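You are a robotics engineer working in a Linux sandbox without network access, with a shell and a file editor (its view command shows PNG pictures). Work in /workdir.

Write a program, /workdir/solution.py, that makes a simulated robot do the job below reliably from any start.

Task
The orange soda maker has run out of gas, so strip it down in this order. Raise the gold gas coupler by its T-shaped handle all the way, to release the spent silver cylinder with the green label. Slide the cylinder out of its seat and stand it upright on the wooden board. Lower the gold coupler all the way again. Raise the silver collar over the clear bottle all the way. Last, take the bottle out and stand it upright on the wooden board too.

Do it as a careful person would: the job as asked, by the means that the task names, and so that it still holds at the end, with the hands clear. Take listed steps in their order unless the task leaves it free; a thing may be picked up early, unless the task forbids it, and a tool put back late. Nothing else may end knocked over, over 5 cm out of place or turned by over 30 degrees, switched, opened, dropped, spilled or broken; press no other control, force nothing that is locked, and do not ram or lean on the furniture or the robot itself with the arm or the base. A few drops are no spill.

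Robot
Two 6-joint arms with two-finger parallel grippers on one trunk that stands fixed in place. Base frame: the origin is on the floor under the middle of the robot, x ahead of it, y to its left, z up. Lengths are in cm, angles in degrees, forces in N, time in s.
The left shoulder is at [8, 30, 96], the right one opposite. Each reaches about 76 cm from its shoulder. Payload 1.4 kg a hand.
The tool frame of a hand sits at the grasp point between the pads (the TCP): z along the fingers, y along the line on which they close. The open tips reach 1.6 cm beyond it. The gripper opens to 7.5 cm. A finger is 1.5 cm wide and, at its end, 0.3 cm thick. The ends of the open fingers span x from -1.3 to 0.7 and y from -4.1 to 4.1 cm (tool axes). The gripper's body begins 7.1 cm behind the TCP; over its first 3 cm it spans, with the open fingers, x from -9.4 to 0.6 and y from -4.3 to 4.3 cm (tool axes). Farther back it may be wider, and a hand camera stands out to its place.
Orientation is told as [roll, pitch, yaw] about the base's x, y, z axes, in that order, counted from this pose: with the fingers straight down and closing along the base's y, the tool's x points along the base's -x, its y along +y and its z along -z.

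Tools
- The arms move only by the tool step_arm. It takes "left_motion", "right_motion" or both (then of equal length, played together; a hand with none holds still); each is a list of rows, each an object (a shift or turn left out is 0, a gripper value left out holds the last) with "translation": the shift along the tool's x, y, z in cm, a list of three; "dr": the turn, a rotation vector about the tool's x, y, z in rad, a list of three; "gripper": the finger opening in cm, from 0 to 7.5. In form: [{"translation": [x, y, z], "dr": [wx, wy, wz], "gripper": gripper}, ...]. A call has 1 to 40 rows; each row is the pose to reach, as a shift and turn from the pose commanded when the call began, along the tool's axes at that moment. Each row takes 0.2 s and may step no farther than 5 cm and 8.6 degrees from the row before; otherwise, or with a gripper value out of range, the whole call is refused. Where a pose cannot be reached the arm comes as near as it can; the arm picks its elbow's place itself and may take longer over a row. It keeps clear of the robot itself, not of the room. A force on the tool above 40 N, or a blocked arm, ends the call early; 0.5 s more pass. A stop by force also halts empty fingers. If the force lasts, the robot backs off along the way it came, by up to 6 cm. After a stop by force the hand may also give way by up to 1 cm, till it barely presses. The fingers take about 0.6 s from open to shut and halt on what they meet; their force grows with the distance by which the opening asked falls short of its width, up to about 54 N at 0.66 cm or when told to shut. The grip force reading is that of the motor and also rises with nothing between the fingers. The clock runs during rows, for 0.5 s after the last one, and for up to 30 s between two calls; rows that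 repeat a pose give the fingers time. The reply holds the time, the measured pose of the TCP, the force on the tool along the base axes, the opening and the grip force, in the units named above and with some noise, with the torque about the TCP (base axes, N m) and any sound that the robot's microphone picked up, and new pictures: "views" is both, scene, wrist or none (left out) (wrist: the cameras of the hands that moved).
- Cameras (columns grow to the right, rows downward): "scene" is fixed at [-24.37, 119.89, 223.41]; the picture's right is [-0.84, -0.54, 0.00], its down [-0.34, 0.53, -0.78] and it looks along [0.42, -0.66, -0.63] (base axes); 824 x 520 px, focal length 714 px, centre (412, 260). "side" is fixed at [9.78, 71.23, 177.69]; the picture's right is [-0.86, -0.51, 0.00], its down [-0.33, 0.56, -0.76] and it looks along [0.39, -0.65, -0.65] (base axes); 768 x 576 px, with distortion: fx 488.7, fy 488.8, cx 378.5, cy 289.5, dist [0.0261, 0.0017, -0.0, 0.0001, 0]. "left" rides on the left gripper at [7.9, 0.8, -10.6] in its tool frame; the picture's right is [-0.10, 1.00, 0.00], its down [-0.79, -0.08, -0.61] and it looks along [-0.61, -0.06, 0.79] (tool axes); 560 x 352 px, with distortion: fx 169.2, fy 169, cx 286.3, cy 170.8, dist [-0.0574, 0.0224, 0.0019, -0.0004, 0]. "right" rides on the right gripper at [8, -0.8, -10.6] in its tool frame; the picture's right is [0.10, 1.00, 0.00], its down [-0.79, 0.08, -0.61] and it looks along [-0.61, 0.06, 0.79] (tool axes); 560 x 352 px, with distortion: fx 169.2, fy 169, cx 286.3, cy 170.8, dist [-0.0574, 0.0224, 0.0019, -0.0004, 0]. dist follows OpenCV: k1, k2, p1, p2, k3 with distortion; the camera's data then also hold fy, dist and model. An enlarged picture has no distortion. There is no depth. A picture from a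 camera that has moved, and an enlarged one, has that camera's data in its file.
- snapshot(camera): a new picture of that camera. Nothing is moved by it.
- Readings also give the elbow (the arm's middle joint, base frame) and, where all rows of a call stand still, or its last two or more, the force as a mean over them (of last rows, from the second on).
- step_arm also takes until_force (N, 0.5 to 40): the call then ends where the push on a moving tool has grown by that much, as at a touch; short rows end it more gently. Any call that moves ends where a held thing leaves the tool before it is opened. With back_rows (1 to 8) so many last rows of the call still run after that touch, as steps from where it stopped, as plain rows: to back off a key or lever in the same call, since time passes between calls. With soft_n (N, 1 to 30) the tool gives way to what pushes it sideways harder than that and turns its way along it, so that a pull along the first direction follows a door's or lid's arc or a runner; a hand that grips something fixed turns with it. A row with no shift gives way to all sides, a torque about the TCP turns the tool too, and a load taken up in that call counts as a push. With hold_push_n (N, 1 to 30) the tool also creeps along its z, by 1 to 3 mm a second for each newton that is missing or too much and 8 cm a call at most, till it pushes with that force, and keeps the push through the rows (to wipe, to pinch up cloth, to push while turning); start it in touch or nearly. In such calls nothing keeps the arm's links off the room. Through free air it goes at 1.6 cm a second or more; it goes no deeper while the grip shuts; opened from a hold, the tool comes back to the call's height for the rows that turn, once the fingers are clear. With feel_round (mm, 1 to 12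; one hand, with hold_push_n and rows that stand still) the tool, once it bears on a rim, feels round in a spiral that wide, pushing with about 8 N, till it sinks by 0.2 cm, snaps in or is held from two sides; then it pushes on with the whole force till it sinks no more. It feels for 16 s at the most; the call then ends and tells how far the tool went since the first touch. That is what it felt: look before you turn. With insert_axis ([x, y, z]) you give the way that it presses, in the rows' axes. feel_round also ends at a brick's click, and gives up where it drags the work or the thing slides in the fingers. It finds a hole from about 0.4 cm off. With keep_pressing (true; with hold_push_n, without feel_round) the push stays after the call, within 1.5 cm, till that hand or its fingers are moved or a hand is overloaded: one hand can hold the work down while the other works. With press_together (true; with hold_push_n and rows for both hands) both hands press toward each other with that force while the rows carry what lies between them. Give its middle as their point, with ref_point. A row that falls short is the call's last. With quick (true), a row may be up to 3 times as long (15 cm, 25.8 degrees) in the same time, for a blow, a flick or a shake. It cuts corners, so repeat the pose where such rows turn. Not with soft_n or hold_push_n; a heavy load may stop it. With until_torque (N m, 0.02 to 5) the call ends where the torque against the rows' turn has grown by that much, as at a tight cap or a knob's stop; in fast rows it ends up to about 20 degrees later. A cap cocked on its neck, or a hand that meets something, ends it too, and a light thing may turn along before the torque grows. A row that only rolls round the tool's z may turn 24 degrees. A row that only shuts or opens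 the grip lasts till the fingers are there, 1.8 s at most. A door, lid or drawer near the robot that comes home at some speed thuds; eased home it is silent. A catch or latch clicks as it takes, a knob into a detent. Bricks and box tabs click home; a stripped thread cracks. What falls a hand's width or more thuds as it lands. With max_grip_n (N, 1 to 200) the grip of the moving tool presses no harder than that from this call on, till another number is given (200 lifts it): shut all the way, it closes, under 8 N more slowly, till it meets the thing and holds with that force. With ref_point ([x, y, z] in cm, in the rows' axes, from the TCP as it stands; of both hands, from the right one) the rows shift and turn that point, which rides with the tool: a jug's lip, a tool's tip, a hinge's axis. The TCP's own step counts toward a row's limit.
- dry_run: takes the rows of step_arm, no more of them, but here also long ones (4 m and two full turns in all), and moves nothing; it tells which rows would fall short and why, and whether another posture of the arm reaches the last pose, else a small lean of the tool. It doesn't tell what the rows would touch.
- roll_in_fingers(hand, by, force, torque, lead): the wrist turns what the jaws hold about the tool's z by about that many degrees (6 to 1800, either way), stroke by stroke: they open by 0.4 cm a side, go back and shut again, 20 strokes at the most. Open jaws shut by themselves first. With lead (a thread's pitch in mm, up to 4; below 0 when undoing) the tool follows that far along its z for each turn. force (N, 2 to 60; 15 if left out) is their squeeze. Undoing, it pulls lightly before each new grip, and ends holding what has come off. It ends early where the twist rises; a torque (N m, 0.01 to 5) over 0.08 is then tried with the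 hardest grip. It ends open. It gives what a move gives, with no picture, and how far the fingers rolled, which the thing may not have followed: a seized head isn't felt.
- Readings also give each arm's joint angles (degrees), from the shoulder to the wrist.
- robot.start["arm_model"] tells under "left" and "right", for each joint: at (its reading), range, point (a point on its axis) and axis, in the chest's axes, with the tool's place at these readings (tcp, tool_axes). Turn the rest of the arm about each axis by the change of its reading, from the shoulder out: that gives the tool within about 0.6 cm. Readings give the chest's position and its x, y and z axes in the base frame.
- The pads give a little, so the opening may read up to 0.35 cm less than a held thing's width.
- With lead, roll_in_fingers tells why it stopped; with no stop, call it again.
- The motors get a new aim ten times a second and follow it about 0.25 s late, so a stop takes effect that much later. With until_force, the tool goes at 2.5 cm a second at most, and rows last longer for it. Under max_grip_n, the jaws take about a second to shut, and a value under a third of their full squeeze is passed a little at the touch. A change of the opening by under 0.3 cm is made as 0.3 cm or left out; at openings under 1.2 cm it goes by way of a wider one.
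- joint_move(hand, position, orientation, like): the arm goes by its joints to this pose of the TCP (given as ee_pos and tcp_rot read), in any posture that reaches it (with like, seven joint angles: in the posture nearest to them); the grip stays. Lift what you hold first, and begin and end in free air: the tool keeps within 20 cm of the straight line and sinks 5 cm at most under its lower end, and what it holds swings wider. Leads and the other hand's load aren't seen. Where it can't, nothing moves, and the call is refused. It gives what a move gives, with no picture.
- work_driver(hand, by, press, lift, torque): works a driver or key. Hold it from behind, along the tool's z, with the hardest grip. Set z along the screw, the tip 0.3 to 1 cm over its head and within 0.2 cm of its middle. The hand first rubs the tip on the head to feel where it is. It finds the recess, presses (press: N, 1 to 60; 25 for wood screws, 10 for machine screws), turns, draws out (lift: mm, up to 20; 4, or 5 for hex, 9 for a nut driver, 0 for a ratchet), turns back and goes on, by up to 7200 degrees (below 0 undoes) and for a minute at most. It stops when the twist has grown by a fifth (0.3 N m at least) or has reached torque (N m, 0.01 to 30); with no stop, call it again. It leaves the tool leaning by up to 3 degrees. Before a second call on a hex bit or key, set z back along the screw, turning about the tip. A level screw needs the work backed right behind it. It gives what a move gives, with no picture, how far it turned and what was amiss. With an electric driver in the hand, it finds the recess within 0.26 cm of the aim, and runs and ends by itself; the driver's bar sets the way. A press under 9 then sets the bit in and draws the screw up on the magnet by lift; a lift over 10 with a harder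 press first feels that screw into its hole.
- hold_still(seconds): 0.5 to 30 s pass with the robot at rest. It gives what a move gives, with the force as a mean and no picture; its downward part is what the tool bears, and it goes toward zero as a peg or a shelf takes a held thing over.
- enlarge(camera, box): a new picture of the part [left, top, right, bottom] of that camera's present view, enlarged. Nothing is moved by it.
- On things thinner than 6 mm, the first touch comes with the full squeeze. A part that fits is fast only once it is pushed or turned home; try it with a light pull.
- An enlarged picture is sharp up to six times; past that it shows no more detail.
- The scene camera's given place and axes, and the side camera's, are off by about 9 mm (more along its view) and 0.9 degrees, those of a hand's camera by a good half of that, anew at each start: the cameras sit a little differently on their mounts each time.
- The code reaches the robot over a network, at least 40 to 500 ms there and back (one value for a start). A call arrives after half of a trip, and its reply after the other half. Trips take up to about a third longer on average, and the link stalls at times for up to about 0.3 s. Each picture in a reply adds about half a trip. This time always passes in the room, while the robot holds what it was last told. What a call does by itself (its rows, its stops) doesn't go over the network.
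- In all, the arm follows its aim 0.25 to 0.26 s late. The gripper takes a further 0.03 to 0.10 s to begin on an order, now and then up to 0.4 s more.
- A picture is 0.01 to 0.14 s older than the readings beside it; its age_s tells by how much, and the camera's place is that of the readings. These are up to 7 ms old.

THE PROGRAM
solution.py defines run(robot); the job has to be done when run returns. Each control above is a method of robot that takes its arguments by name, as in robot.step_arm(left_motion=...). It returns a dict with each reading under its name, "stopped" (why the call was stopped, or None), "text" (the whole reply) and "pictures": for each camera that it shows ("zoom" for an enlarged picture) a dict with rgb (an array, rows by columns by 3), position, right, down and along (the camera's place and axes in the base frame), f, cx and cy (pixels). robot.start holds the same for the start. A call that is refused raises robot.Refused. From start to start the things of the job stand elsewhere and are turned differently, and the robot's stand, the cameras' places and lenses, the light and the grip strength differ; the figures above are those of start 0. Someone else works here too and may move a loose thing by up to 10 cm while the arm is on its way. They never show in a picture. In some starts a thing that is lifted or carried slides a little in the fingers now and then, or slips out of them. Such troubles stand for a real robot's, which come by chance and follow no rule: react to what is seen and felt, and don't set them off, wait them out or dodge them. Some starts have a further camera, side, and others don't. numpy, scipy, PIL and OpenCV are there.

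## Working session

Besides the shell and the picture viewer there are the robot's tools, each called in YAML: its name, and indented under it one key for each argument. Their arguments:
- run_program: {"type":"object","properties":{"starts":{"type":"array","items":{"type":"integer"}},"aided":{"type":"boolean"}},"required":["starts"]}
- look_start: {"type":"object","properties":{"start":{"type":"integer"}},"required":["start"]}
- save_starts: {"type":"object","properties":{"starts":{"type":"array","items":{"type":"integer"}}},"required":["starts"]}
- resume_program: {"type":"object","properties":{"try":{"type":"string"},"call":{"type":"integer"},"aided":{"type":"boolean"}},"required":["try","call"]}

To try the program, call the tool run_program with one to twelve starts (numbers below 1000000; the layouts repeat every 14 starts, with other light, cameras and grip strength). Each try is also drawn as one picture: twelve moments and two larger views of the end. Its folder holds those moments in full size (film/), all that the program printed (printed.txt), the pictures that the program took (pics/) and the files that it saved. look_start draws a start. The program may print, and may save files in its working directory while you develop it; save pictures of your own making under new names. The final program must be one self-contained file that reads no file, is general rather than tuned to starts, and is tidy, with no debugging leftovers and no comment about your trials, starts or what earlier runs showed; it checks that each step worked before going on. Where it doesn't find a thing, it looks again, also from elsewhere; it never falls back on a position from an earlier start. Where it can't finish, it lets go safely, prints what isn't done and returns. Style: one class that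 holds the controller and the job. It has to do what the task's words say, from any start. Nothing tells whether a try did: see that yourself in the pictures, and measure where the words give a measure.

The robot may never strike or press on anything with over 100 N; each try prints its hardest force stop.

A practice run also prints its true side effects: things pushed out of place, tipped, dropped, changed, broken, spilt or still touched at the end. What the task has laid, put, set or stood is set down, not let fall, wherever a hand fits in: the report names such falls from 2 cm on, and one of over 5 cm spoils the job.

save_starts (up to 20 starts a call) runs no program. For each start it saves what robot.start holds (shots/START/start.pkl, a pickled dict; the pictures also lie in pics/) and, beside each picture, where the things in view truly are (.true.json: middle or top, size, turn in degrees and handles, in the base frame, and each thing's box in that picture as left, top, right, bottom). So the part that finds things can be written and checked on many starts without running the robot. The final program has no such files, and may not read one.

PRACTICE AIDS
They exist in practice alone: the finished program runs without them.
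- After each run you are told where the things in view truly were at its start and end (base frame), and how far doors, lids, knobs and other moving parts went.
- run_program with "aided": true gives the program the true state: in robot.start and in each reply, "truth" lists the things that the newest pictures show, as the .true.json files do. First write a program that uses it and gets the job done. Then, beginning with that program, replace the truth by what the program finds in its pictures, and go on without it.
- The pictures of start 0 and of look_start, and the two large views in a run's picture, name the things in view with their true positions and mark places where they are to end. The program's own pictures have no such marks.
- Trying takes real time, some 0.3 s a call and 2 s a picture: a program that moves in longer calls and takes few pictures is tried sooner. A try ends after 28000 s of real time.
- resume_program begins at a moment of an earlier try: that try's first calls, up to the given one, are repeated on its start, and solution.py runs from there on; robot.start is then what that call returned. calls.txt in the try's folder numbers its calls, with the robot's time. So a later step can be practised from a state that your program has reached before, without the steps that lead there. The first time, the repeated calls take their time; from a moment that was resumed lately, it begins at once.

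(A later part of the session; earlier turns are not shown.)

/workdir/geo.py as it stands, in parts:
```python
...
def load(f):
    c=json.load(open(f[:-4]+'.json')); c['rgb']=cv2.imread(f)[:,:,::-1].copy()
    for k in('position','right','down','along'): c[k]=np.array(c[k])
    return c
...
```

View /workdir/a.png

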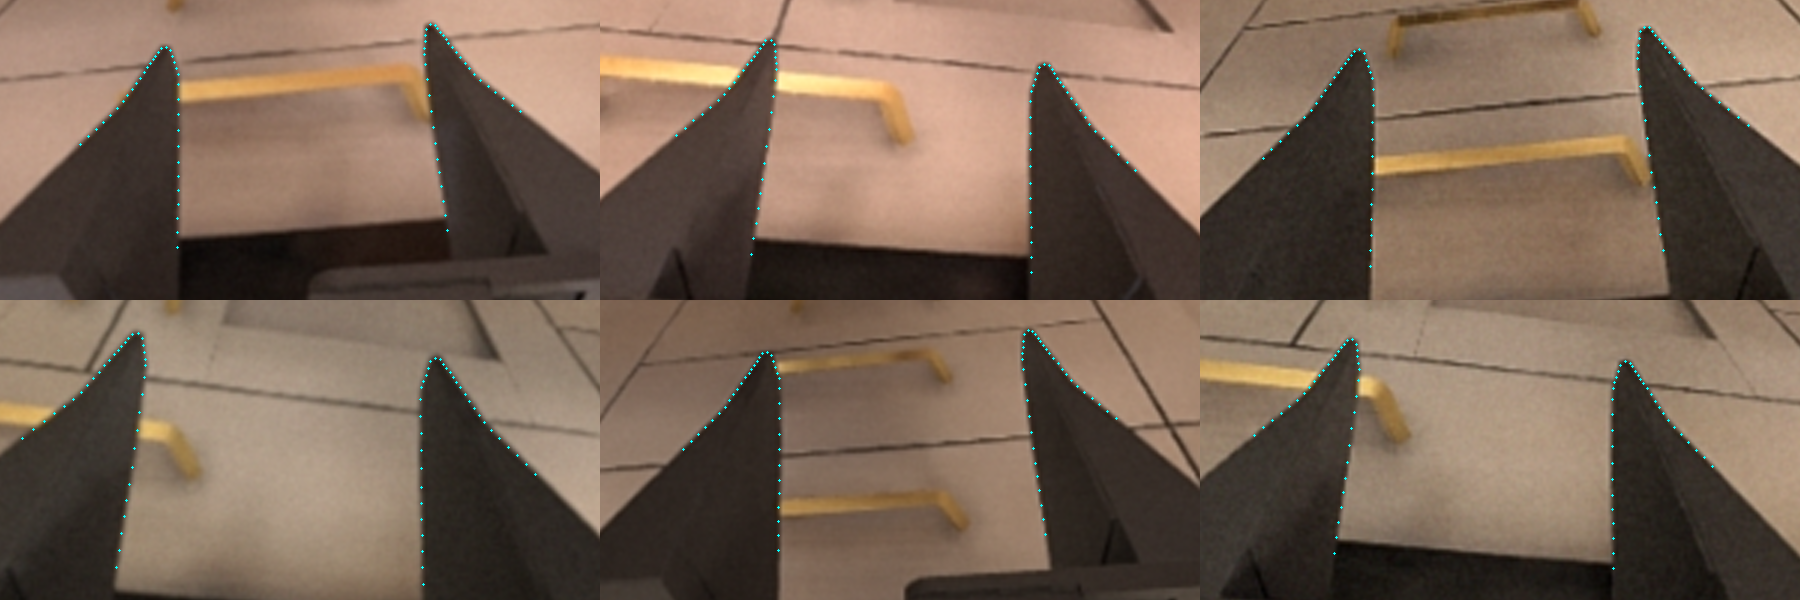

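```bash
mkdir -p /workdir/src; cd /workdir; cat > src/1_head.py <<'E'
"""Strip down the soda maker: gas coupler up, cylinder onto the board, coupler down,
collar up, bottle onto the board.

Things are found by fitting the outlines of solid models to the pictures. The job is
planned in the machine's frame: the origin lies on the worktop under the machine's middle,
x points away from the robot, y towards the bottle's side and z up. Lengths are in cm.
"""
import cv2
import numpy as np
from scipy.linalg import expm
from scipy.spatial import ConvexHull
from scipy.spatial.transform import Rotation

X, Y, Z = np.eye(3)

# The things of the job, in the machine's frame.
PLATE_TOP = 1.6
CYLINDER_SEAT = np.array([0.0, -8.5, PLATE_TOP])
BOTTLE_SEAT = np.array([0.0, 6.2, PLATE_TOP])
CUP_DEPTH = 4.0
CYLINDER_HEIGHT = 27.2
BOARD_SIZE = np.array([36.0, 25.0, 2.2])
TRAVEL = {"coupler": 5.2, "collar": 4.5}
USUAL_WORKTOP = 91.0

# Outline of one open finger as the hand's camera sees it, in the tool's frame.
FINGER_OUTLINE = np.array([[-3.65, 3.75, -3.0], [-2.35, 3.75, -1.0], [-0.61, 3.75, 1.29],
                           [0.5, 3.75, 1.23], [0.55, 3.95, 1.23], [0.6, 4.13, 0.0],
                           [0.6, 4.41, -1.5], [0.6, 5.05, -3.0]])
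OPEN = 7.5


# ---------------------------------------------------------------- geometry

def frame(position=(0, 0, 0), rotation=None):
    pose = np.eye(4)
    pose[:3, 3] = position
    if rotation is not None:
        pose[:3, :3] = rotation
    return pose


def apply(pose, points):
    return np.asarray(points, float) @ pose[:3, :3].T + pose[:3, 3]


def turn(axis, degrees):
    return Rotation.from_rotvec(np.radians(degrees) * np.asarray(axis, float)).as_matrix()


def rotvec(rotation):
    return Rotation.from_matrix(rotation).as_rotvec()


def hand_axes(yaw, dip=0.0, roll=0.0):
    """Tool axes with the fingers along yaw, dipped by dip; at roll 0 the camera hangs below."""
    return turn(Z, yaw) @ turn(Y, dip) @ turn(X, roll) @ turn(Y, 90)


def shifts(spread, axes=(X, Y, Z)):
    """Twists of the shifts that a fit may make, each as long as its likely size."""
    return [np.r_[spread * axis, 0, 0, 0] for axis in axes]


def turns(degrees, pivot, axes=(X, Y, Z)):
    """Twists of the turns about a pivot that a fit may make."""
    return [np.radians(degrees) * np.r_[np.cross(pivot, axis), axis] for axis in axes]


def motion_of(twist):
    matrix = np.zeros((4, 4))
    matrix[:3, :3] = np.cross(np.eye(3), twist[3:])
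    matrix[:3, 3] = twist[:3]
    return expm(matrix)


# ---------------------------------------------------------------- solid models

def solid(points, colour=None):
    """A convex solid; one with a colour guides the coarse search of a fit."""
    planes = np.unique(ConvexHull(points).equations.round(4), axis=0)
    return {"points": np.asarray(points, float), "planes": planes, "colour": colour}


def box(low, high, radius, colour=None):
    low, high = np.array(low, float), np.array(high, float)
    octant = np.sin(np.pi / 8 * np.array([[i, j, 4 - i - j] for i in range(5) for j in range(5 - i)]))
    octant /= np.linalg.norm(octant, axis=1, keepdims=True)
    corner = (high - low) / 2 - radius + radius * octant
    signs = [(a, b, c) for a in (-1, 1) for b in (-1, 1) for c in (-1, 1)]
    return solid(np.vstack([(low + high) / 2 + corner * sign for sign in signs]), colour)


def lathe(profile, colour=None):
    """A round solid about z, from pairs of radius and height."""
    angle = np.linspace(0, 2 * np.pi, 32, endpoint=False)
    ring = np.c_[np.cos(angle), np.sin(angle), 0 * angle]
    return solid(np.vstack([radius * ring + height * Z for radius, height in profile]), colour)


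def placed(solids, pose):
    inverse = np.linalg.inv(pose)
    return [dict(s, points=apply(pose, s["points"]), planes=s["planes"] @ inverse) for s in solids]


BODY = [box([-4.5, -4.5, 1.6], [4.5, 0.75, 31.6], 1.1, "orange"),
        box([-5.17, -4.5, 31.55], [5.17, 11.15, 37.0], 1.7, "orange"),
        box([-7.0, -12.5, 0.0], [7.0, 12.5, PLATE_TOP], 0.5),
        box([-1.56, -10.1, 36.1], [1.56, -4.6, 37.0], 0.2),
        *placed([lathe([(3.38, 0.0), (3.38, CUP_DEPTH)])], frame(CYLINDER_SEAT))]
SLIDERS = {"coupler": [box([-7.96, -9.57, 29.25], [-1.4, -7.43, 30.35], 0.4, "black"),
                       *placed([lathe([(1.38, 26.25), (1.38, 28.8)])], frame(CYLINDER_SEAT))],
           "collar": [box([-1.8, 8.8, 24.77], [1.8, 13.5, 25.86], 0.4, "black"),
                      *placed([lathe([(2.5, 22.7), (2.7, 23.0), (2.7, 24.75), (2.5, 25.05)])],
                              frame(BOTTLE_SEAT))]}
LOOSE = {"cylinder": [lathe([(2.92, 8.0), (2.92, 15.5)], "green"),
                      lathe([(2.9, 0.0), (2.9, 22.0), (1.24, 25.05)]),
                      lathe([(0.85, 25.05), (0.85, CYLINDER_HEIGHT)])],
         "bottle": [lathe([(3.9, 0.0), (3.9, 14.05), (2.04, 20.5)]),
                    lathe([(2.04, 20.5), (2.04, 22.5)])]}
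BOARD = [box(BOARD_SIZE * [-0.5, -0.5, 0], BOARD_SIZE * [0.5, 0.5, 1], 0.6, "wood")]


def gripper_hulls(opening):
    """Corner points of the two fingers and of the gripper's body, in the tool's frame."""
    finger = np.array([[0.7, 0, 1.4], [-0.7, 0, 1.4], [0.7, 0.3, 1.4], [0.7, 2.7, -5.5],
                       [0.7, 0, -6], [-6, 0, -6], [-6, 1.5, -6]]) + opening / 2 * Y
    body = [[x, y, z] for x in (-9.4, -0.5) for y in (-5, 5) for z in (-6, -12)]
    return [finger, finger * [1, -1, 1], np.array(body, float)]


# ---------------------------------------------------------------- pictures

def ramp(value, low, high):
    return np.clip((value - low) / (high - low), 0, 1)


def make_view(picture):
    """A picture with its camera's pose and with a map for each colour that is looked for."""
    rgb = cv2.GaussianBlur(picture["rgb"].astype(np.float32), (0, 0), 0.7)
    red, green, blue = np.moveaxis(rgb, 2, 0)
    log = np.log(rgb + 15)
    light = log.mean(axis=2)
    usual = np.median(light)
    redness = (red - green) / (red + 10)
    yellowness = np.log((green + 8) / (blue + 8)) - 0.6 * np.log((red + 8) / (green + 8))
    axes = np.column_stack([picture["right"], picture["down"], picture["along"]])
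    return {"pose": frame(picture["position"], Rotation.from_matrix(axes).as_matrix()),
            "focal": np.array([picture["f"], picture.get("fy", picture["f"])]),
            "centre": np.array([picture["cx"], picture["cy"]]) - 0.5,
            "dist": picture.get("dist", np.zeros(5)),
            "log": log,
            "clear": np.ones(light.shape, np.float32),
            "orange": ramp(redness, 0.33, 0.55),
            "green": ramp((np.minimum(green, 1.4 * blue) - red) / (green + 10), 0.05, 0.35),
            "wood": (ramp(yellowness, 0.1, 0.3) * ramp(light - usual, -0.5, -0.1)
                     * ramp(redness, 0.52, 0.42)),
            "black": ramp(light - usual, 0.3, -0.9) * ramp(redness, 0.5, 0.3)}


def in_camera(view, points):
    return (points - view["pose"][:3, 3]) @ view["pose"][:3, :3]


def project(view, points):
    local = in_camera(view, points)
    x, y = np.clip(local[:, :2] / np.maximum(local[:, 2:], 0.1), -3, 3).T
    k1, k2, p1, p2, k3 = view["dist"]
    r2 = x * x + y * y
    gain = 1 + r2 * (k1 + r2 * (k2 + r2 * k3))
    bent = np.c_[x * gain + 2 * p1 * x * y + p2 * (r2 + 2 * x * x),
                 y * gain + 2 * p2 * x * y + p1 * (r2 + 2 * y * y)]
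    return bent * view["focal"] + view["centre"]


def read(image, pixels, outside=0.0):
    """An image's values at an array of pixels of two or three dimensions."""
    values = cv2.remap(image, np.array(pixels, np.float32, ndmin=3), None, cv2.INTER_LINEAR,
                       borderMode=cv2.BORDER_CONSTANT, borderValue=outside)
    return values[0] if pixels.ndim == 2 else values


def hidden(points, eye, blocker, margin):
    """Which points lie in or behind a solid, grown by a margin, as seen from the eye."""
    normals, offsets = blocker["planes"][:, :3], blocker["planes"][:, 3]
    slope = (points - eye) @ normals.T
    crossing = (margin - offsets - normals @ eye) / np.where(np.abs(slope) < 1e-9, 1e-9, slope)
    enter = np.where(slope < 0, crossing, -np.inf).max(axis=1)
    leave = np.where(slope > 0, crossing, np.inf).min(axis=1)
    return (enter < leave) & (enter < 1) & (leave > 0)


def outline(view, solids, blockers=(), spacing=0.5):
    """The visible points of the solids' outlines, their directions and their colours."""
    eye = view["pose"][:3, 3]
    points, tangents, colours = [np.zeros((0, 3))], [np.zeros((0, 3))], []
    for part in solids:
        local = in_camera(view, part["points"])
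        ahead = local[:, 2] > 1
        if ahead.sum() < 8:
            continue
        corners = part["points"][ahead][ConvexHull(local[ahead, :2] / local[ahead, 2:]).vertices]
        sides = np.roll(corners, -1, axis=0) - corners
        lengths = np.linalg.norm(sides, axis=1)
        ends = np.cumsum(lengths)
        along = np.arange(spacing / 2, ends[-1], spacing)
        side = np.searchsorted(ends, along)
        tangent = sides[side] / lengths[side, None]
        point = corners[side] + tangent * (along - ends[side] + lengths[side])[:, None]
        seen = read(view["clear"], project(view, point)) > 0.99
        for other in [*solids, *blockers]:
            if other is not part and seen.any():
                margin = -0.1 if part["colour"] == "green" else 0.1
                sleeve = part["colour"] == "green" and any(other is s for s in solids[solids_index(solids, part):][:2])
                if not sleeve:
                    seen[seen] = ~hidden(point[seen], eye, other, margin)
        points.append(point[seen])
        tangents.append(tangent[seen])
        colours += [part["colour"]] * int(seen.sum())
    return np.vstack(points), np.vstack(tangents), np.array(colours, object)


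def solids_index(solids, part):
    return next(i for i, s in enumerate(solids) if s is part)


def linearise(view, points, tangents, twists):
    """Pixels, outward normals, pixels per cm and the pixels' change under each twist."""
    pixels = project(view, points)
    along = project(view, points + 0.01 * tangents) - pixels
    normals = along[:, ::-1] * [1, -1] / np.maximum(np.linalg.norm(along, axis=1, keepdims=True), 1e-9)
    scale = view["focal"][0] / in_camera(view, points)[:, 2]
    change = [(project(view, points + 1e-3 * (t[:3] + np.cross(t[3:], points))) - pixels) / 1e-3
              for t in twists]
    return pixels, normals, scale, np.array(change)


def search_colours(view, outline_, twists, amounts, spread, band):
    """The step in the twists that best puts each colour inside its outline and not outside."""
    points, tangents, colours = outline_
    pixels, normals, scale, change = linearise(view, points, tangents, twists)
    reach = np.maximum(band * scale, 1.5)
    maps = {}
    for colour in set(colours) - {None}:
        blurred = cv2.GaussianBlur(view[colour], (0, 0), 0.6 * float(np.median(reach)))
        maps[colour] = np.where(view["clear"] > 0, blurred, np.nan).astype(np.float32)
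    random = np.random.default_rng(0)
    mean, cover = np.zeros(len(twists)), spread ** 2 * np.eye(len(twists))
    for _ in range(8):
        steps = random.multivariate_normal(mean, cover, 400)
        score = -0.002 * len(points) * ((amounts + steps) ** 2).sum(axis=1) / np.sqrt(len(twists))
        for colour, image in maps.items():
            own = colours == colour
            moved = pixels[own] + np.tensordot(steps, change[:, own], 1)
            out = normals[own] * reach[own, None]
            score += np.nansum(read(image, moved - out, np.nan) - read(image, moved + out, np.nan), axis=1)
        best = steps[np.argsort(score)[-40:]]
        mean, cover = best.mean(axis=0), 0.15 * cover + np.atleast_2d(np.cov(best.T))
    return mean


def nearest_edges(view, pixels, normals, window, darker_inside=False):
    """For each pixel: how far along its normal the strongest edge lies, and whether there is one."""
    ticks = np.linspace(-1, 1, 25)
    line = pixels[:, None] + (window[:, None] * ticks)[..., None] * normals[:, None]
    step = read(view["log"], line + normals[:, None]) - read(view["log"], line - normals[:, None])
    strength = step.mean(axis=2) * np.sqrt(3) if darker_inside else np.linalg.norm(step, axis=2)
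    peak = np.argmax(strength * (1 - 0.3 * ticks ** 2), axis=1)
    inner = np.clip(peak, 1, len(ticks) - 2)
    before, top, after = (strength[np.arange(len(peak)), inner + k] for k in (-1, 0, 1))
    fine = np.clip(0.5 * (before - after) / np.minimum(before - 2 * top + after, -1e-6), -0.5, 0.5)
    return window * (ticks[inner] + fine * (ticks[1] - ticks[0])), (peak == inner) & (top > 0.1)


def fit(view, trace, twists, bands=(1.2, 0.5), windows=(0.6, 0.45, 0.3, 0.3, 0.25), darker_inside=False):
    """Move a model by the given twists until its outline lies on the picture's edges.

    trace(view) gives the model's outline. Returns the model's motion and the share of the
    outline that then has an edge right on it.
    """
    twists = np.array(twists)
    amounts, share = np.zeros(len(twists)), 0.0
    for stage, size in enumerate([*bands, *windows]):
        moved = dict(view, pose=motion_of(-amounts @ twists) @ view["pose"])
        points, tangents, colours = trace(moved)
        if len(points) < 12:
            return np.eye(4), 0.0
        if stage < len(bands):
            amounts += search_colours(moved, (points, tangents, colours), twists, amounts,
                                      1.3 if stage == 0 else 0.5, size)
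            continue
        pixels, normals, scale, change = linearise(moved, points, tangents, twists)
        window = np.maximum(size * scale, 2.0 + 2 * size)
        offset, found = nearest_edges(moved, pixels, normals, window, darker_inside)
        slopes = (change * normals).sum(axis=2).T
        step = np.zeros(len(twists))
        for _ in range(4):
            misfit = (offset - slopes @ step) / (0.4 * window)
            weight = found / (1 + misfit ** 2) ** 2 / (0.8 ** 2 + (0.1 * scale) ** 2)
            step = np.linalg.solve(slopes.T @ (slopes * weight[:, None]) + np.eye(len(twists)),
                                   slopes.T @ (weight * offset) - amounts)
        amounts += step
        share = np.mean(found & (np.abs(offset - slopes @ step) < np.maximum(0.12 * scale, 0.8)))
    return motion_of(amounts @ twists), share


def fit_solids(view, solids, twists, blockers=(), **stages):
    return fit(view, lambda moved: outline(moved, solids, blockers), twists, **stages)


def finger_outline(_view):
    """Points along the outlines of both open fingers, in the tool's frame."""
    sides = np.diff(FINGER_OUTLINE, axis=0)
    points = np.vstack([FINGER_OUTLINE[:-1] + share * sides for share in np.arange(0.1, 1, 0.2)])
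    tangents = np.tile(sides / np.linalg.norm(sides, axis=1, keepdims=True), (5, 1))
    return (np.vstack([points, points * [1, -1, 1]]), np.vstack([tangents, tangents * [-1, 1, -1]]),
            np.array(["black"] * 2 * len(points), object))


def mask_gripper(view, mount, opening):
    """Mark the part of a hand camera's picture that its own gripper covers."""
    own = dict(view, pose=mount)
    for corners in gripper_hulls(opening):
        hull = cv2.convexHull(project(own, corners).round().astype(np.int32))
        cv2.fillConvexPoly(view["clear"], hull, 0.0)
    view["clear"] = cv2.erode(view["clear"], np.ones((7, 7)), borderValue=0.0)


def search_machine(view):
    """The machine's likeliest pose in the base frame, and how well it fits the picture."""
    spots = np.array([[x, y, USUAL_WORKTOP] for x in np.arange(30, 95, 2.0) for y in np.arange(-55, 55, 2.0)])
    inside = np.array([[x, -2, z] for x in (-3, 3) for z in range(6, 32, 4)]
                      + [[x, y, 35] for x in (-3, 0, 3) for y in range(-3, 11, 3)])
    score = sum(read(view["orange"], project(view, spots + point)) for point in inside)
    results = []
    for _ in range(3):
        spot = spots[np.argmax(score)]
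        score[np.linalg.norm(spots - spot, axis=1) < 10] = 0
        twists = shifts(3, (X, Y)) + shifts(1.5, [Z]) + turns(10, spot, [Z]) + turns(0.6, spot)
        motion, share = fit_solids(view, placed(BODY[:2], frame(spot)), twists,
                                   placed(LOOSE["bottle"], frame(spot + BOTTLE_SEAT))
                                   + placed(LOOSE["cylinder"], frame(spot + CYLINDER_SEAT)),
                                   bands=(2.0, 1.0, 0.5))
        pose = motion @ frame(spot)
        results.append((share * np.mean(read(view["orange"], project(view, apply(pose, inside)))), pose))
    quality, pose = max(results, key=lambda result: result[0])
    return pose, quality


def search_board(view, blockers):
    """The board's likeliest pose in the machine's frame, and how well it fits the picture."""
    xs, ys = np.arange(-45.0, 45), np.arange(-40.0, 95)
    grid = np.array([[x, y, BOARD_SIZE[2]] for x in xs for y in ys])
    wood = read(view["wood"], project(view, grid)).reshape(len(xs), len(ys))
    offsets = np.stack(np.meshgrid(*[np.arange(-26.0, 27)] * 2, indexing="ij"), axis=2)
    best = (-np.inf, None)
    for yaw in range(0, 180, 6):
        beyond = (np.abs(offsets @ turn(Z, yaw)[:2, :2]) - BOARD_SIZE[:2] / 2).max(axis=2)
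        kernel = (beyond < 0) - 1.0 * ((beyond > 0) & (beyond < 4))
        score = cv2.filter2D(wood, -1, kernel, borderType=cv2.BORDER_CONSTANT) / np.prod(BOARD_SIZE[:2])
        i, j = np.unravel_index(np.argmax(score), score.shape)
        if score[i, j] > best[0]:
            best = (score[i, j], frame([xs[i], ys[j], 0], turn(Z, yaw)))
    cover, pose = best
    motion, share = fit_solids(view, placed(BOARD, pose), shifts(2, (X, Y)) + turns(5, pose[:3, 3], [Z]),
                               blockers)
    return motion @ pose, min(cover, share)
E
cat > t1.py <<'E'
import sys,pickle,json,glob,time
exec(open('src/1_head.py').read())
np.set_printoptions(precision=2,suppress=True,linewidth=170)
def truth(s):
    T={}
    for f in glob.glob(f'shots/{s}/pics/*.true.json'):
        for t in json.load(open(f))['things']: T[t['name']]=t
    return T
for s in range(14):
    d=pickle.load(open(f'shots/{s}/start.pkl','rb')); T=truth(s); m=np.array(T['soda maker']['centre'])-18.5*Z
    for cam in('scene','side'):
        t0=time.time(); v=make_view(d['pictures'][cam]); P,q=search_machine(v); t1=time.time()
        v['pose']=np.linalg.inv(frame(P[:3,3]))@v['pose']
        B,qb=search_board(v,BODY); b=T['wooden board']
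        print(s,cam,P[:3,3]-m,np.degrees(rotvec(P[:3,:3])).round(1),'%.2f'%q,'board',(B[:3,3]-(b['centre']-m))[:2],'%.1f %.2f'%((np.degrees(rotvec(B[:3,:3]))[2]-b['yaw']+90)%180-90,qb),'%.1f %.1f'%(t1-t0,time.time()-t1))
E
python3 t1.py
```

```text
0 scene [ 0.62 -0.41  3.03] [-0.8 -0.4  0.8] 0.60 board [-0.   -0.52] 0.8 0.19 0.4 0.1
0 side [ 0.24  1.05 -0.13] [0.2 0.2 0.4] 0.60 board [ 0.23 -0.07] -0.1 0.20 0.4 0.1
1 scene [ 0.33  0.88 -0.28] [-0.1 -0.   0.7] 0.37 board [0.18 1.77] 0.6 0.58 0.4 0.1
1 side [-0.84 -1.42 -0.41] [-0.4  0.3 -1.8] 0.52 board [0.11 0.42] -0.3 0.54 0.2 0.1
2 scene [-0.05 -1.27  1.45] [-0.5 -0.1 -1.1] 0.45 board [0.84 1.69] -1.0 0.48 0.5 0.1
2 side [-1.54  1.12  1.18] [-0.2  0.1 -1.2] 0.49 board [ 0.2  -0.07] -0.5 0.68 0.3 0.1
3 scene [-1.47  0.95  0.89] [0.4 0.5 0.4] 0.76 board [-0.09 -0.19] 0.6 0.66 0.3 0.1
3 side [-0.48 -0.33  0.76] [-0.3 -0.  -0.5] 0.62 board [ 0.14 -0.1 ] 0.1 0.69 0.4 0.1
4 scene [1.01 2.18 1.17] [ 0.2 -0.4  1.3] 0.64 board [ 0.29 -0.27] 0.1 0.55 0.3 0.1
4 side [-0.18  0.52  1.56] [0.3 0.1 0.1] 0.70 board [-0.24 -1.17] 0.4 0.59 0.2 0.1
5 scene [ 1.22 -0.96  1.55] [-0.2 -0.5 -0.1] 0.51 board [ 0.61 -0.02] -0.4 0.37 0.4 0.1
5 side [-1.23 -0.64  1.1 ] [-0.6  0.3 -0.8] 0.47 board [ 0.05 -0.11] 0.3 0.35 0.4 0.1
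6 scene [ 0.11  1.44 -0.08] [0.4 0.1 0.5] 0.27 board [1.02 1.22] -0.1 0.33 0.4 0.1
6 side [-0.18  0.1  -0.93] [-0.4  0.2 -0.2] 0.49 board [-0.2  -0.09] 0.3 0.26 0.3 0.1
7 scene [2.03 0.02 2.03] [ 0.  -1.2  0.7] 0.63 board [ 0.36 -0.18] 0.6 0.72 0.4 0.1
7 side [-0.59  0.02  0.26] [-0.7  0.2  0.1] 0.60 board [0.   0.34] 0.3 0.60 0.2 0.1
8 scene [-0.06 -0.41 -0.21] [ 0.  -0.3  0.2] 0.66 board [ 0.7  -0.02] -0.6 0.52 0.3 0.1
8 side [ 0.29 -0.14  0.09] [-0.3  0.  -0.1] 0.48 board [0.22 0.86] -0.0 0.49 0.3 0.1
9 scene [-1.22  1.01 -1.43] [-0.2  0.8  1.3] 0.52 board [0.04 0.04] 0.3 0.23 0.3 0.1
9 side [-0.95  1.54  0.49] [-0.3  0.1 -0.5] 0.59 board [ 0.06 -0.29] 0.2 0.31 0.2 0.1
10 scene [-1.47 -0.27  0.69] [-0.4  0.6  0. ] 0.58 board [ 0.08 -0.27] 0.0 0.33 0.3 0.1
10 side [-0.82  0.26 -0.48] [-0.1  0.3  0.1] 0.55 board [ 0.07 -0.13] 0.2 0.40 0.3 0.1
11 scene [-0.61 -1.02 -1.46] [0.1 1.2 0.1] 0.52 board [0.34 0.27] -0.3 0.57 0.3 0.1
11 side [ 1.31  2.95 -1.13] [0.7 0.1 1.4] 0.60 board [0.42 0.  ] -0.4 0.58 0.7 0.1
12 scene [0.08 1.07 0.67] [ 0.9 -0.1  0. ] 0.42 board [0.34 1.56] -1.3 0.52 0.5 0.1
12 side [ 1.01 -1.74  0.32] [-0.5  0.5  1.2] 0.64 board [-0.26 -0.22] 0.5 0.39 0.4 0.1
13 scene [-2.41 -1.55 -0.22] [-0.6  0.5  0.3] 0.52 board [0.56 0.05] -0.3 0.49 0.3 0.1
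13 side [-0.57 -0.23  0.65] [-0.3  0.2  0.6] 0.37 board [-0.18 -0.06] -0.2 0.65 0.3 0.1
```

```bash
cd /workdir; python3 - <<'E'
s=open('src/1_head.py').read()
a=s.index('                margin = -0.1 if part'); b=s.index('        points.append(point[seen])')
s=s[:a]+'''                margin = -0.1 if part["colour"] == "green" else 0.1
                seen[seen] = ~hidden(point[seen], eye, other, margin)
'''+s[b:]
a=s.index('def solids_index'); b=s.index('def linearise'); s=s[:a]+s[b:]
open('src/1_head.py','w').write(s)
E
cat > src/2_ctl.py <<'E'


# ---------------------------------------------------------------- the controller and the job

class SodaMakerJob:
    SIDE = {"left": 1, "right": -1}

    def __init__(self, robot):
        self.robot = robot
        self.reading = dict(robot.start)
        self.machine = np.eye(4)
        self.mount = {}
        self.error = {hand: (np.zeros(3), np.eye(3)) for hand in self.SIDE}
        self.raised = {"coupler": 0.0, "collar": 0.0}
        self.standing = {"cylinder": CYLINDER_SEAT, "bottle": BOTTLE_SEAT}

    # ------------------------------------------------------------ moving

    def step(self, hand, rows, **options):
        reply = self.robot.step_arm(**{hand + "_motion": rows}, **options)
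        self.reading.update(reply)
        return reply

    def read_pose(self, hand):
        angles = Rotation.from_euler("xyz", self.reading[hand + "_tcp_rot"], degrees=True)
        return frame(self.reading[hand + "_ee_pos"], angles.as_matrix() @ np.diag([-1, 1, -1]))

    def pose(self, hand):
        """The hand's pose in the machine's frame, freed of the error that its camera last saw."""
        told = self.read_pose(hand)
        offset, twist = self.error[hand]
        return np.linalg.inv(self.machine) @ frame(told[:3, 3] + offset, told[:3, :3] @ twist)

    def correct(self, hand, true_pose):
        told, true = self.read_pose(hand), self.machine @ true_pose
        self.error[hand] = (true[:3, 3] - told[:3, 3], told[:3, :3].T @ true[:3, :3])

    def told_pose(self, hand, pose):
        """What the hand's readings will be at a pose in the machine's frame."""
        true = self.machine @ pose
        offset, twist = self.error[hand]
        return frame(true[:3, 3] - offset, true[:3, :3] @ twist.T)

    def travel(self, hand, *poses, pace=3.0, spin=7.0, **options):
        """Move through poses in the machine's frame; False if the move was stopped."""
        path, last = [], self.read_pose(hand)
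        origin = last
        for goal in (self.told_pose(hand, pose) for pose in poses):
            shift, swing = goal[:3, 3] - last[:3, 3], rotvec(last[:3, :3].T @ goal[:3, :3])
            count = int(max(np.linalg.norm(shift) / pace, np.degrees(np.linalg.norm(swing)) / spin)) + 1
            path += [frame(last[:3, 3] + share * shift,
                           last[:3, :3] @ Rotation.from_rotvec(share * swing).as_matrix())
                     for share in np.arange(1, count + 1) / count]
            last = goal
        for first in range(0, len(path), 40):
            steps = [np.linalg.inv(origin) @ pose for pose in path[first:first + 40]]
            rows = [{"translation": s[:3, 3].tolist(), "dr": rotvec(s[:3, :3]).tolist()} for s in steps]
            if self.step(hand, rows, **options)["stopped"]:
                return False
            origin = origin @ steps[-1]
        return True

    def shift(self, hand, vector, **options):
        return self.travel(hand, frame(vector) @ self.pose(hand), **options)

    def settle(self, hand, goal, tolerance=0.15):
        """Take up the lag that friction leaves between the hand and its goal."""
        for _ in range(3):
            if np.linalg.norm(self.pose(hand)[:3, 3] - goal[:3, 3]) < tolerance:
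                break
            self.travel(hand, goal, pace=1.0)

    def grip(self, hand, opening, force=200):
        self.step(hand, [{"gripper": opening}], max_grip_n=force)
        return self.reading[hand + "_grip_width"]

    def from_base(self, position, axes):
        return np.linalg.inv(self.machine) @ frame(position, axes)

    def park_pose(self, hand):
        side = self.SIDE[hand]
        return self.from_base([30, 35 * side, 114], hand_axes(10 * side, 25))

    # ------------------------------------------------------------ seeing

    def calibrate(self, hand):
        """Find where the hand's camera truly sits on the tool, from the sight of its fingers."""
        view = make_view(self.robot.start["pictures"][hand])
        view["pose"] = np.linalg.inv(self.read_pose(hand)) @ view["pose"]
        twists = shifts(0.5) + turns(0.25, view["pose"][:3, 3])
        motion, share = fit(view, finger_outline, twists, bands=(0.3, 0.15),
                            windows=(0.25, 0.2, 0.1, 0.1), darker_inside=True)
        self.mount[hand] = np.linalg.inv(motion) @ view["pose"]
        return share

    def hand_view(self, hand):
        view = make_view(self.step(hand, [{}], views="wrist")["pictures"][hand])
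        view["pose"] = self.pose(hand) @ self.mount[hand]
        mask_gripper(view, self.mount[hand], self.reading[hand + "_grip_width"])
        return view

    def slider(self, name, height):
        return placed(SLIDERS[name], frame(height * Z))

    def scene(self, without=()):
        """The solids of all that stands in a known place."""
        solids = list(BODY)
        for name, height in self.raised.items():
            if name not in without:
                solids += self.slider(name, height)
        for name, foot in self.standing.items():
            if name not in without:
                solids += placed(LOOSE[name], frame(foot))
        return solids

    def locate(self, hand, spread=0.7, degrees=2.0, without=()):
        """Correct the hand's pose by its camera's view of the machine."""
        view, pose = self.hand_view(hand), self.pose(hand)
        solids = self.scene(without)
        motion, share = fit_solids(view, solids, shifts(spread) + turns(degrees, pose[:3, 3]))
        self.correct(hand, np.linalg.inv(motion) @ pose)
        view["pose"] = self.pose(hand) @ self.mount[hand]
        return view, share

    def slider_height(self, view, name):
        """How far a slider is raised, as a view shows it."""
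        others = self.scene(without=[name])
        results = []
        for guess in np.linspace(0, TRAVEL[name], 7):
            motion, share = fit_solids(view, self.slider(name, guess), shifts(0.5, [Z]), others, bands=())
            results.append((share, guess + motion[2, 3]))
        return max(results)[::-1]
E
cat > src/dev.py <<'E'


# ======================= development only
import pickle, time
np.set_printoptions(precision=2, suppress=True, linewidth=190)
_LOG = open('log.txt', 'w')
def log(*a):
    print(*a, file=_LOG, flush=True)
def ypr(R): return Rotation.from_matrix(R @ turn(Y, 90).T).as_euler('ZYX', degrees=True).round(1)
def draw(view, solids, name):
    im = np.clip(np.exp(view['log']) - 15, 0, 255); im = (255 * (im / 255) ** .7).astype(np.uint8)
    im = cv2.resize(im, None, fx=2, fy=2, interpolation=cv2.INTER_CUBIC)
    P = outline(view, solids)[0]
    if len(P):
        for u, v in (project(view, P) * 2 + .5): cv2.circle(im, (int(u * 16), int(v * 16)), 12, (0, 255, 255), -1, cv2.LINE_AA, 4)
    cv2.imwrite(name, im[:, :, ::-1])
class Dev(SodaMakerJob):
    n = 0; T = {}; looks = []
    def truth(s, o=None):
        t = (o or s.reading).get('truth')
        if t: s.T.update({x['name']: x for x in (t if isinstance(t, list) else t['things'])})
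        return s.T
    def tru(s):
        T = s.truth()
        if 'soda maker' not in T: return ''
        m = np.array(T['soda maker']['centre']) - 18.5 * Z
        f = lambda n: '%s t%s' % (np.array(T[n]['centre']) - m, T[n].get('tilt')) if n in T else ''
        return '| cp %s col %s cyl %s bot %s' % (T.get('gas coupler', {}).get('now'), T.get('soda maker collar', {}).get('now'), f('gas cylinder'), f('soda bottle'))
    def step(s, hand, rows, **o):
        r = super().step(hand, rows, **o); s.n += 1; P = s.pose(hand)
        extra = [l for l in r['text'].split('\n') if not l.startswith(('time', 'left_', 'right_', 'chest')) and l.strip()]
        d = np.array(rows[-1].get('translation', [0, 0, 0]))
        log('%d %.0fs %s n%d d%s -> %s %s F%s w%.2f/%.0f' % (s.n, r['time'], hand[0], len(rows), (P[:3, :3] @ d).round(1), P[:3, 3], ypr(P[:3, :3]), np.array(r[hand + '_ft_force']).round().astype(int), r[hand + '_grip_width'], r[hand + '_finger_force']), r['stopped'] or '', extra or '', s.tru() if 'views' in o or s.verbose else '')
        return r
    verbose = False
    def locate(s, hand, *a, **k):
        p0 = s.pose(hand); res = super().locate(hand, *a, **k); view = res[0]; p1 = s.pose(hand)
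        log('   locate share %.2f jump' % res[1], p1[:3, 3] - p0[:3, 3], ypr(p1[:3, :3]) - ypr(p0[:3, :3]), 'err', s.error[hand][0], np.degrees(rotvec(s.error[hand][1])))
        s.looks.append((hand, s.reading[hand + '_joint angles'], s.read_pose(hand), p1, res[1], s.machine)); pickle.dump(s.looks, open('looks.pkl', 'wb'))
        draw(view, s.scene(), 'fit%03d.png' % s.n)
        return res
E
cat > job.py <<'E'
def run(robot):
    s=Dev(robot); s.truth()
    for h in s.SIDE: log(h,s.calibrate(h),s.mount[h][:3,3])
    P,q=search_machine(make_view(robot.start['pictures']['scene'])); log(P[:3,3],q)
    s.machine=frame(P[:3,3],turn(Z,np.degrees(rotvec(P[:3,:3])[2])))
    for h in s.SIDE:
        s.travel(h,s.from_base([30,30*s.SIDE[h],100],hand_axes(0,90)),s.park_pose(h))
    h='right'
    s.travel(h,frame([-20,-20,19],hand_axes(30,25))); s.locate(h,2,3.5); s.locate(h)
    A=hand_axes(8,0,90); tab=np.array([-6.,-8.5,29.8])
    s.travel(h,frame(tab-10*A[:,2],A)); v,_=s.locate(h,1,3); log(s.slider_height(v,'coupler'))
    s.grip(h,4.5)
    g=frame(tab-4.5*A[:,2],A); s.travel(h,g); s.settle(h,g); s.locate(h)
    g=frame(tab,A); s.travel(h,g,pace=1.5); s.settle(h,g); s.verbose=True; s.locate(h)
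    s.grip(h,0)
    for i in range(8):
        s.shift(h,1*Z,pace=.5)
        if i in(2,7): s.locate(h,without=['coupler'])
    s.shift(h,-1.5*Z); s.grip(h,4.5); s.shift(h,-8*A[:,2]); v,_=s.locate(h,without=['coupler']); log(s.slider_height(v,'coupler'))
    s.raised['coupler']=5.2; s.grip(h,7.5); s.verbose=False
    A=hand_axes(55); c=np.array([0,-8.5,17.])
    s.travel(h,frame([-16,-16,24],hand_axes(25,0,45)),frame(c-11*A[:,2],A)); s.locate(h,1,3)
    g=frame(c-6*A[:,2],A); s.travel(h,g); s.settle(h,g); s.locate(h)
    g=frame(c+.2*A[:,2],A); s.travel(h,g,pace=1.5); s.settle(h,g); s.verbose=True; s.locate(h)
    s.grip(h,0)
    for i in range(7):
        s.shift(h,1*Z,pace=.5)
        s.locate(h,without=['cylinder'])
E
cat > mk.sh <<'E'
cat src/1_head.py src/2_ctl.py src/dev.py job.py > solution.py; python3 -m py_compile solution.py
E
sh mk.sh
```

```text
(no output)
```

run_program:
  starts: [1]
  aided: true

```text
start 1: the program ran to its end; ended at 93 s after 58 calls; force stops 0; side effects: soda gas is still touched; soda coupler is still touched; picture: runs/005_start1/film.png
truly, at the start (base frame, cm): gas coupler middle [55.7, -17.5, 121.3], slid to -0.0 (shut 0.0, open 5.2); gas cylinder middle [58.0, -17.5, 106.2], turned 180.0 degrees; wooden board middle [56.6, 26.9, 92.1], turned 179.0 degrees; soda maker collar middle [58.0, -1.6, 116.6], slid to 4.5 (shut 0.0, open 4.5); soda bottle middle [58.0, -2.8, 103.8], turned 180.0 degrees; dish cloth middle [53.2, -53.2, 91.1], its own corners [[43.8, -43.4, 91.1], [43.3, -62.1, 91.1], [62.1, -62.7, 91.1], [62.6, -44.1, 91.1]], 100% lying open; cutlery drawer middle [65.7, 23.0, 77.1], slid to 0.0 (shut 0.0, open 41.0); candle drawer middle [65.4, -42.0, 76.9], slid to 0.0 (shut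 0.0, open 41.0); ice drawer middle [68.0, -43.0, 95.5], slid to 0.0 (shut 0.0, open 14.0); soda maker middle [58.0, -9.0, 109.5], turned 180.0 degrees; ice button middle [62.5, -37.0, 113.0], slid to -0.0 (shut 0.0, open 0.2); milk jug middle [60.3, 52.1, 96.0], turned -80.0 degrees; wrapping drawer middle [65.7, 23.0, 61.2], slid to 0.0 (shut 0.0, open 41.0)
truly, at the end (base frame, cm): gas coupler middle [55.5, -16.9, 121.9], slid to 0.56 (shut 0.0, open 5.2); gas cylinder middle [57.5, -16.9, 106.3], turned -169.0 degrees; wooden board middle [56.6, 26.9, 92.1], turned 179.0 degrees; soda maker collar middle [58.0, -1.0, 116.7], slid to 4.5 (shut 0.0, open 4.5); soda bottle middle [57.9, -2.3, 103.9], turned 179.0 degrees; soda maker middle [57.8, -8.5, 109.6], turned 179.0 degrees; ice button middle [62.5, -37.0, 113.0], slid to -0.0 (shut 0.0, open 0.2); fizz button middle [58.1, -3.5, 128.3], slid to -0.0 (shut 0.0, open 0.2); old filter cartridge middle [78.0, -8.0, 116.9], turned -90.0 degrees; water filter middle [78.5, -8.0, 106.0], turned -90.0 degrees; ice maker middle [79.0, -43.0, 104.5], turned -90.0 degrees; ice drawer middle [68.0, -43.0, 95.5], slid to 0.0 (shut 0.0, open 14.0); new filter cartridge middle [84.0, 4.5, 96.7], turned -90.0 degrees; milk jug middle [60.3, 52.1, 96.0], turned -80.0 degrees; dish cloth middle [53.2, -53.2, 91.1], its own corners [[43.8, -43.4, 91.1], [43.3, -62.1, 91.1], [62.1, -62.7, 91.1], [62.6, -44.1, 91.1]], 100% lying open; ice maker tank middle [89.0, -43.0, 103.0], turned -90.0 degrees
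truly, parts that move: gas coupler slides from 0 (shut) to 52 (open) mm: -0 at the start, -0 to 5.6 on the way, 5.6 at the end; soda maker collar slides from 0 (shut) to 45 (open) mm: 45 at the start, 45 to 45 on the way, 45 at the end; cutlery drawer slides from 0 (shut) to 410 (open) mm: 0 at the start, 0 to 0 on the way, 0 at the end; candle drawer slides from 0 (shut) to 410 (open) mm: 0 at the start, 0 to 0 on the way, 0 at the end; ice drawer slides from 0 (shut) to 140 (open) mm: 0 at the start, 0 to 0 on the way, 0 at the end; ice button slides from 0 (shut) to 2 (open) mm: -0 at the start, -0 to -0 on the way, -0 at the end; wrapping drawer slides from 0 (shut) to 410 (open) mm: 0 at the start, 0 to 0 on the way, 0 at the end; fizz button slides from 0 (shut) to 2 (open) mm: -0 at the start, -0 to -0 on the way, -0 at the end
```

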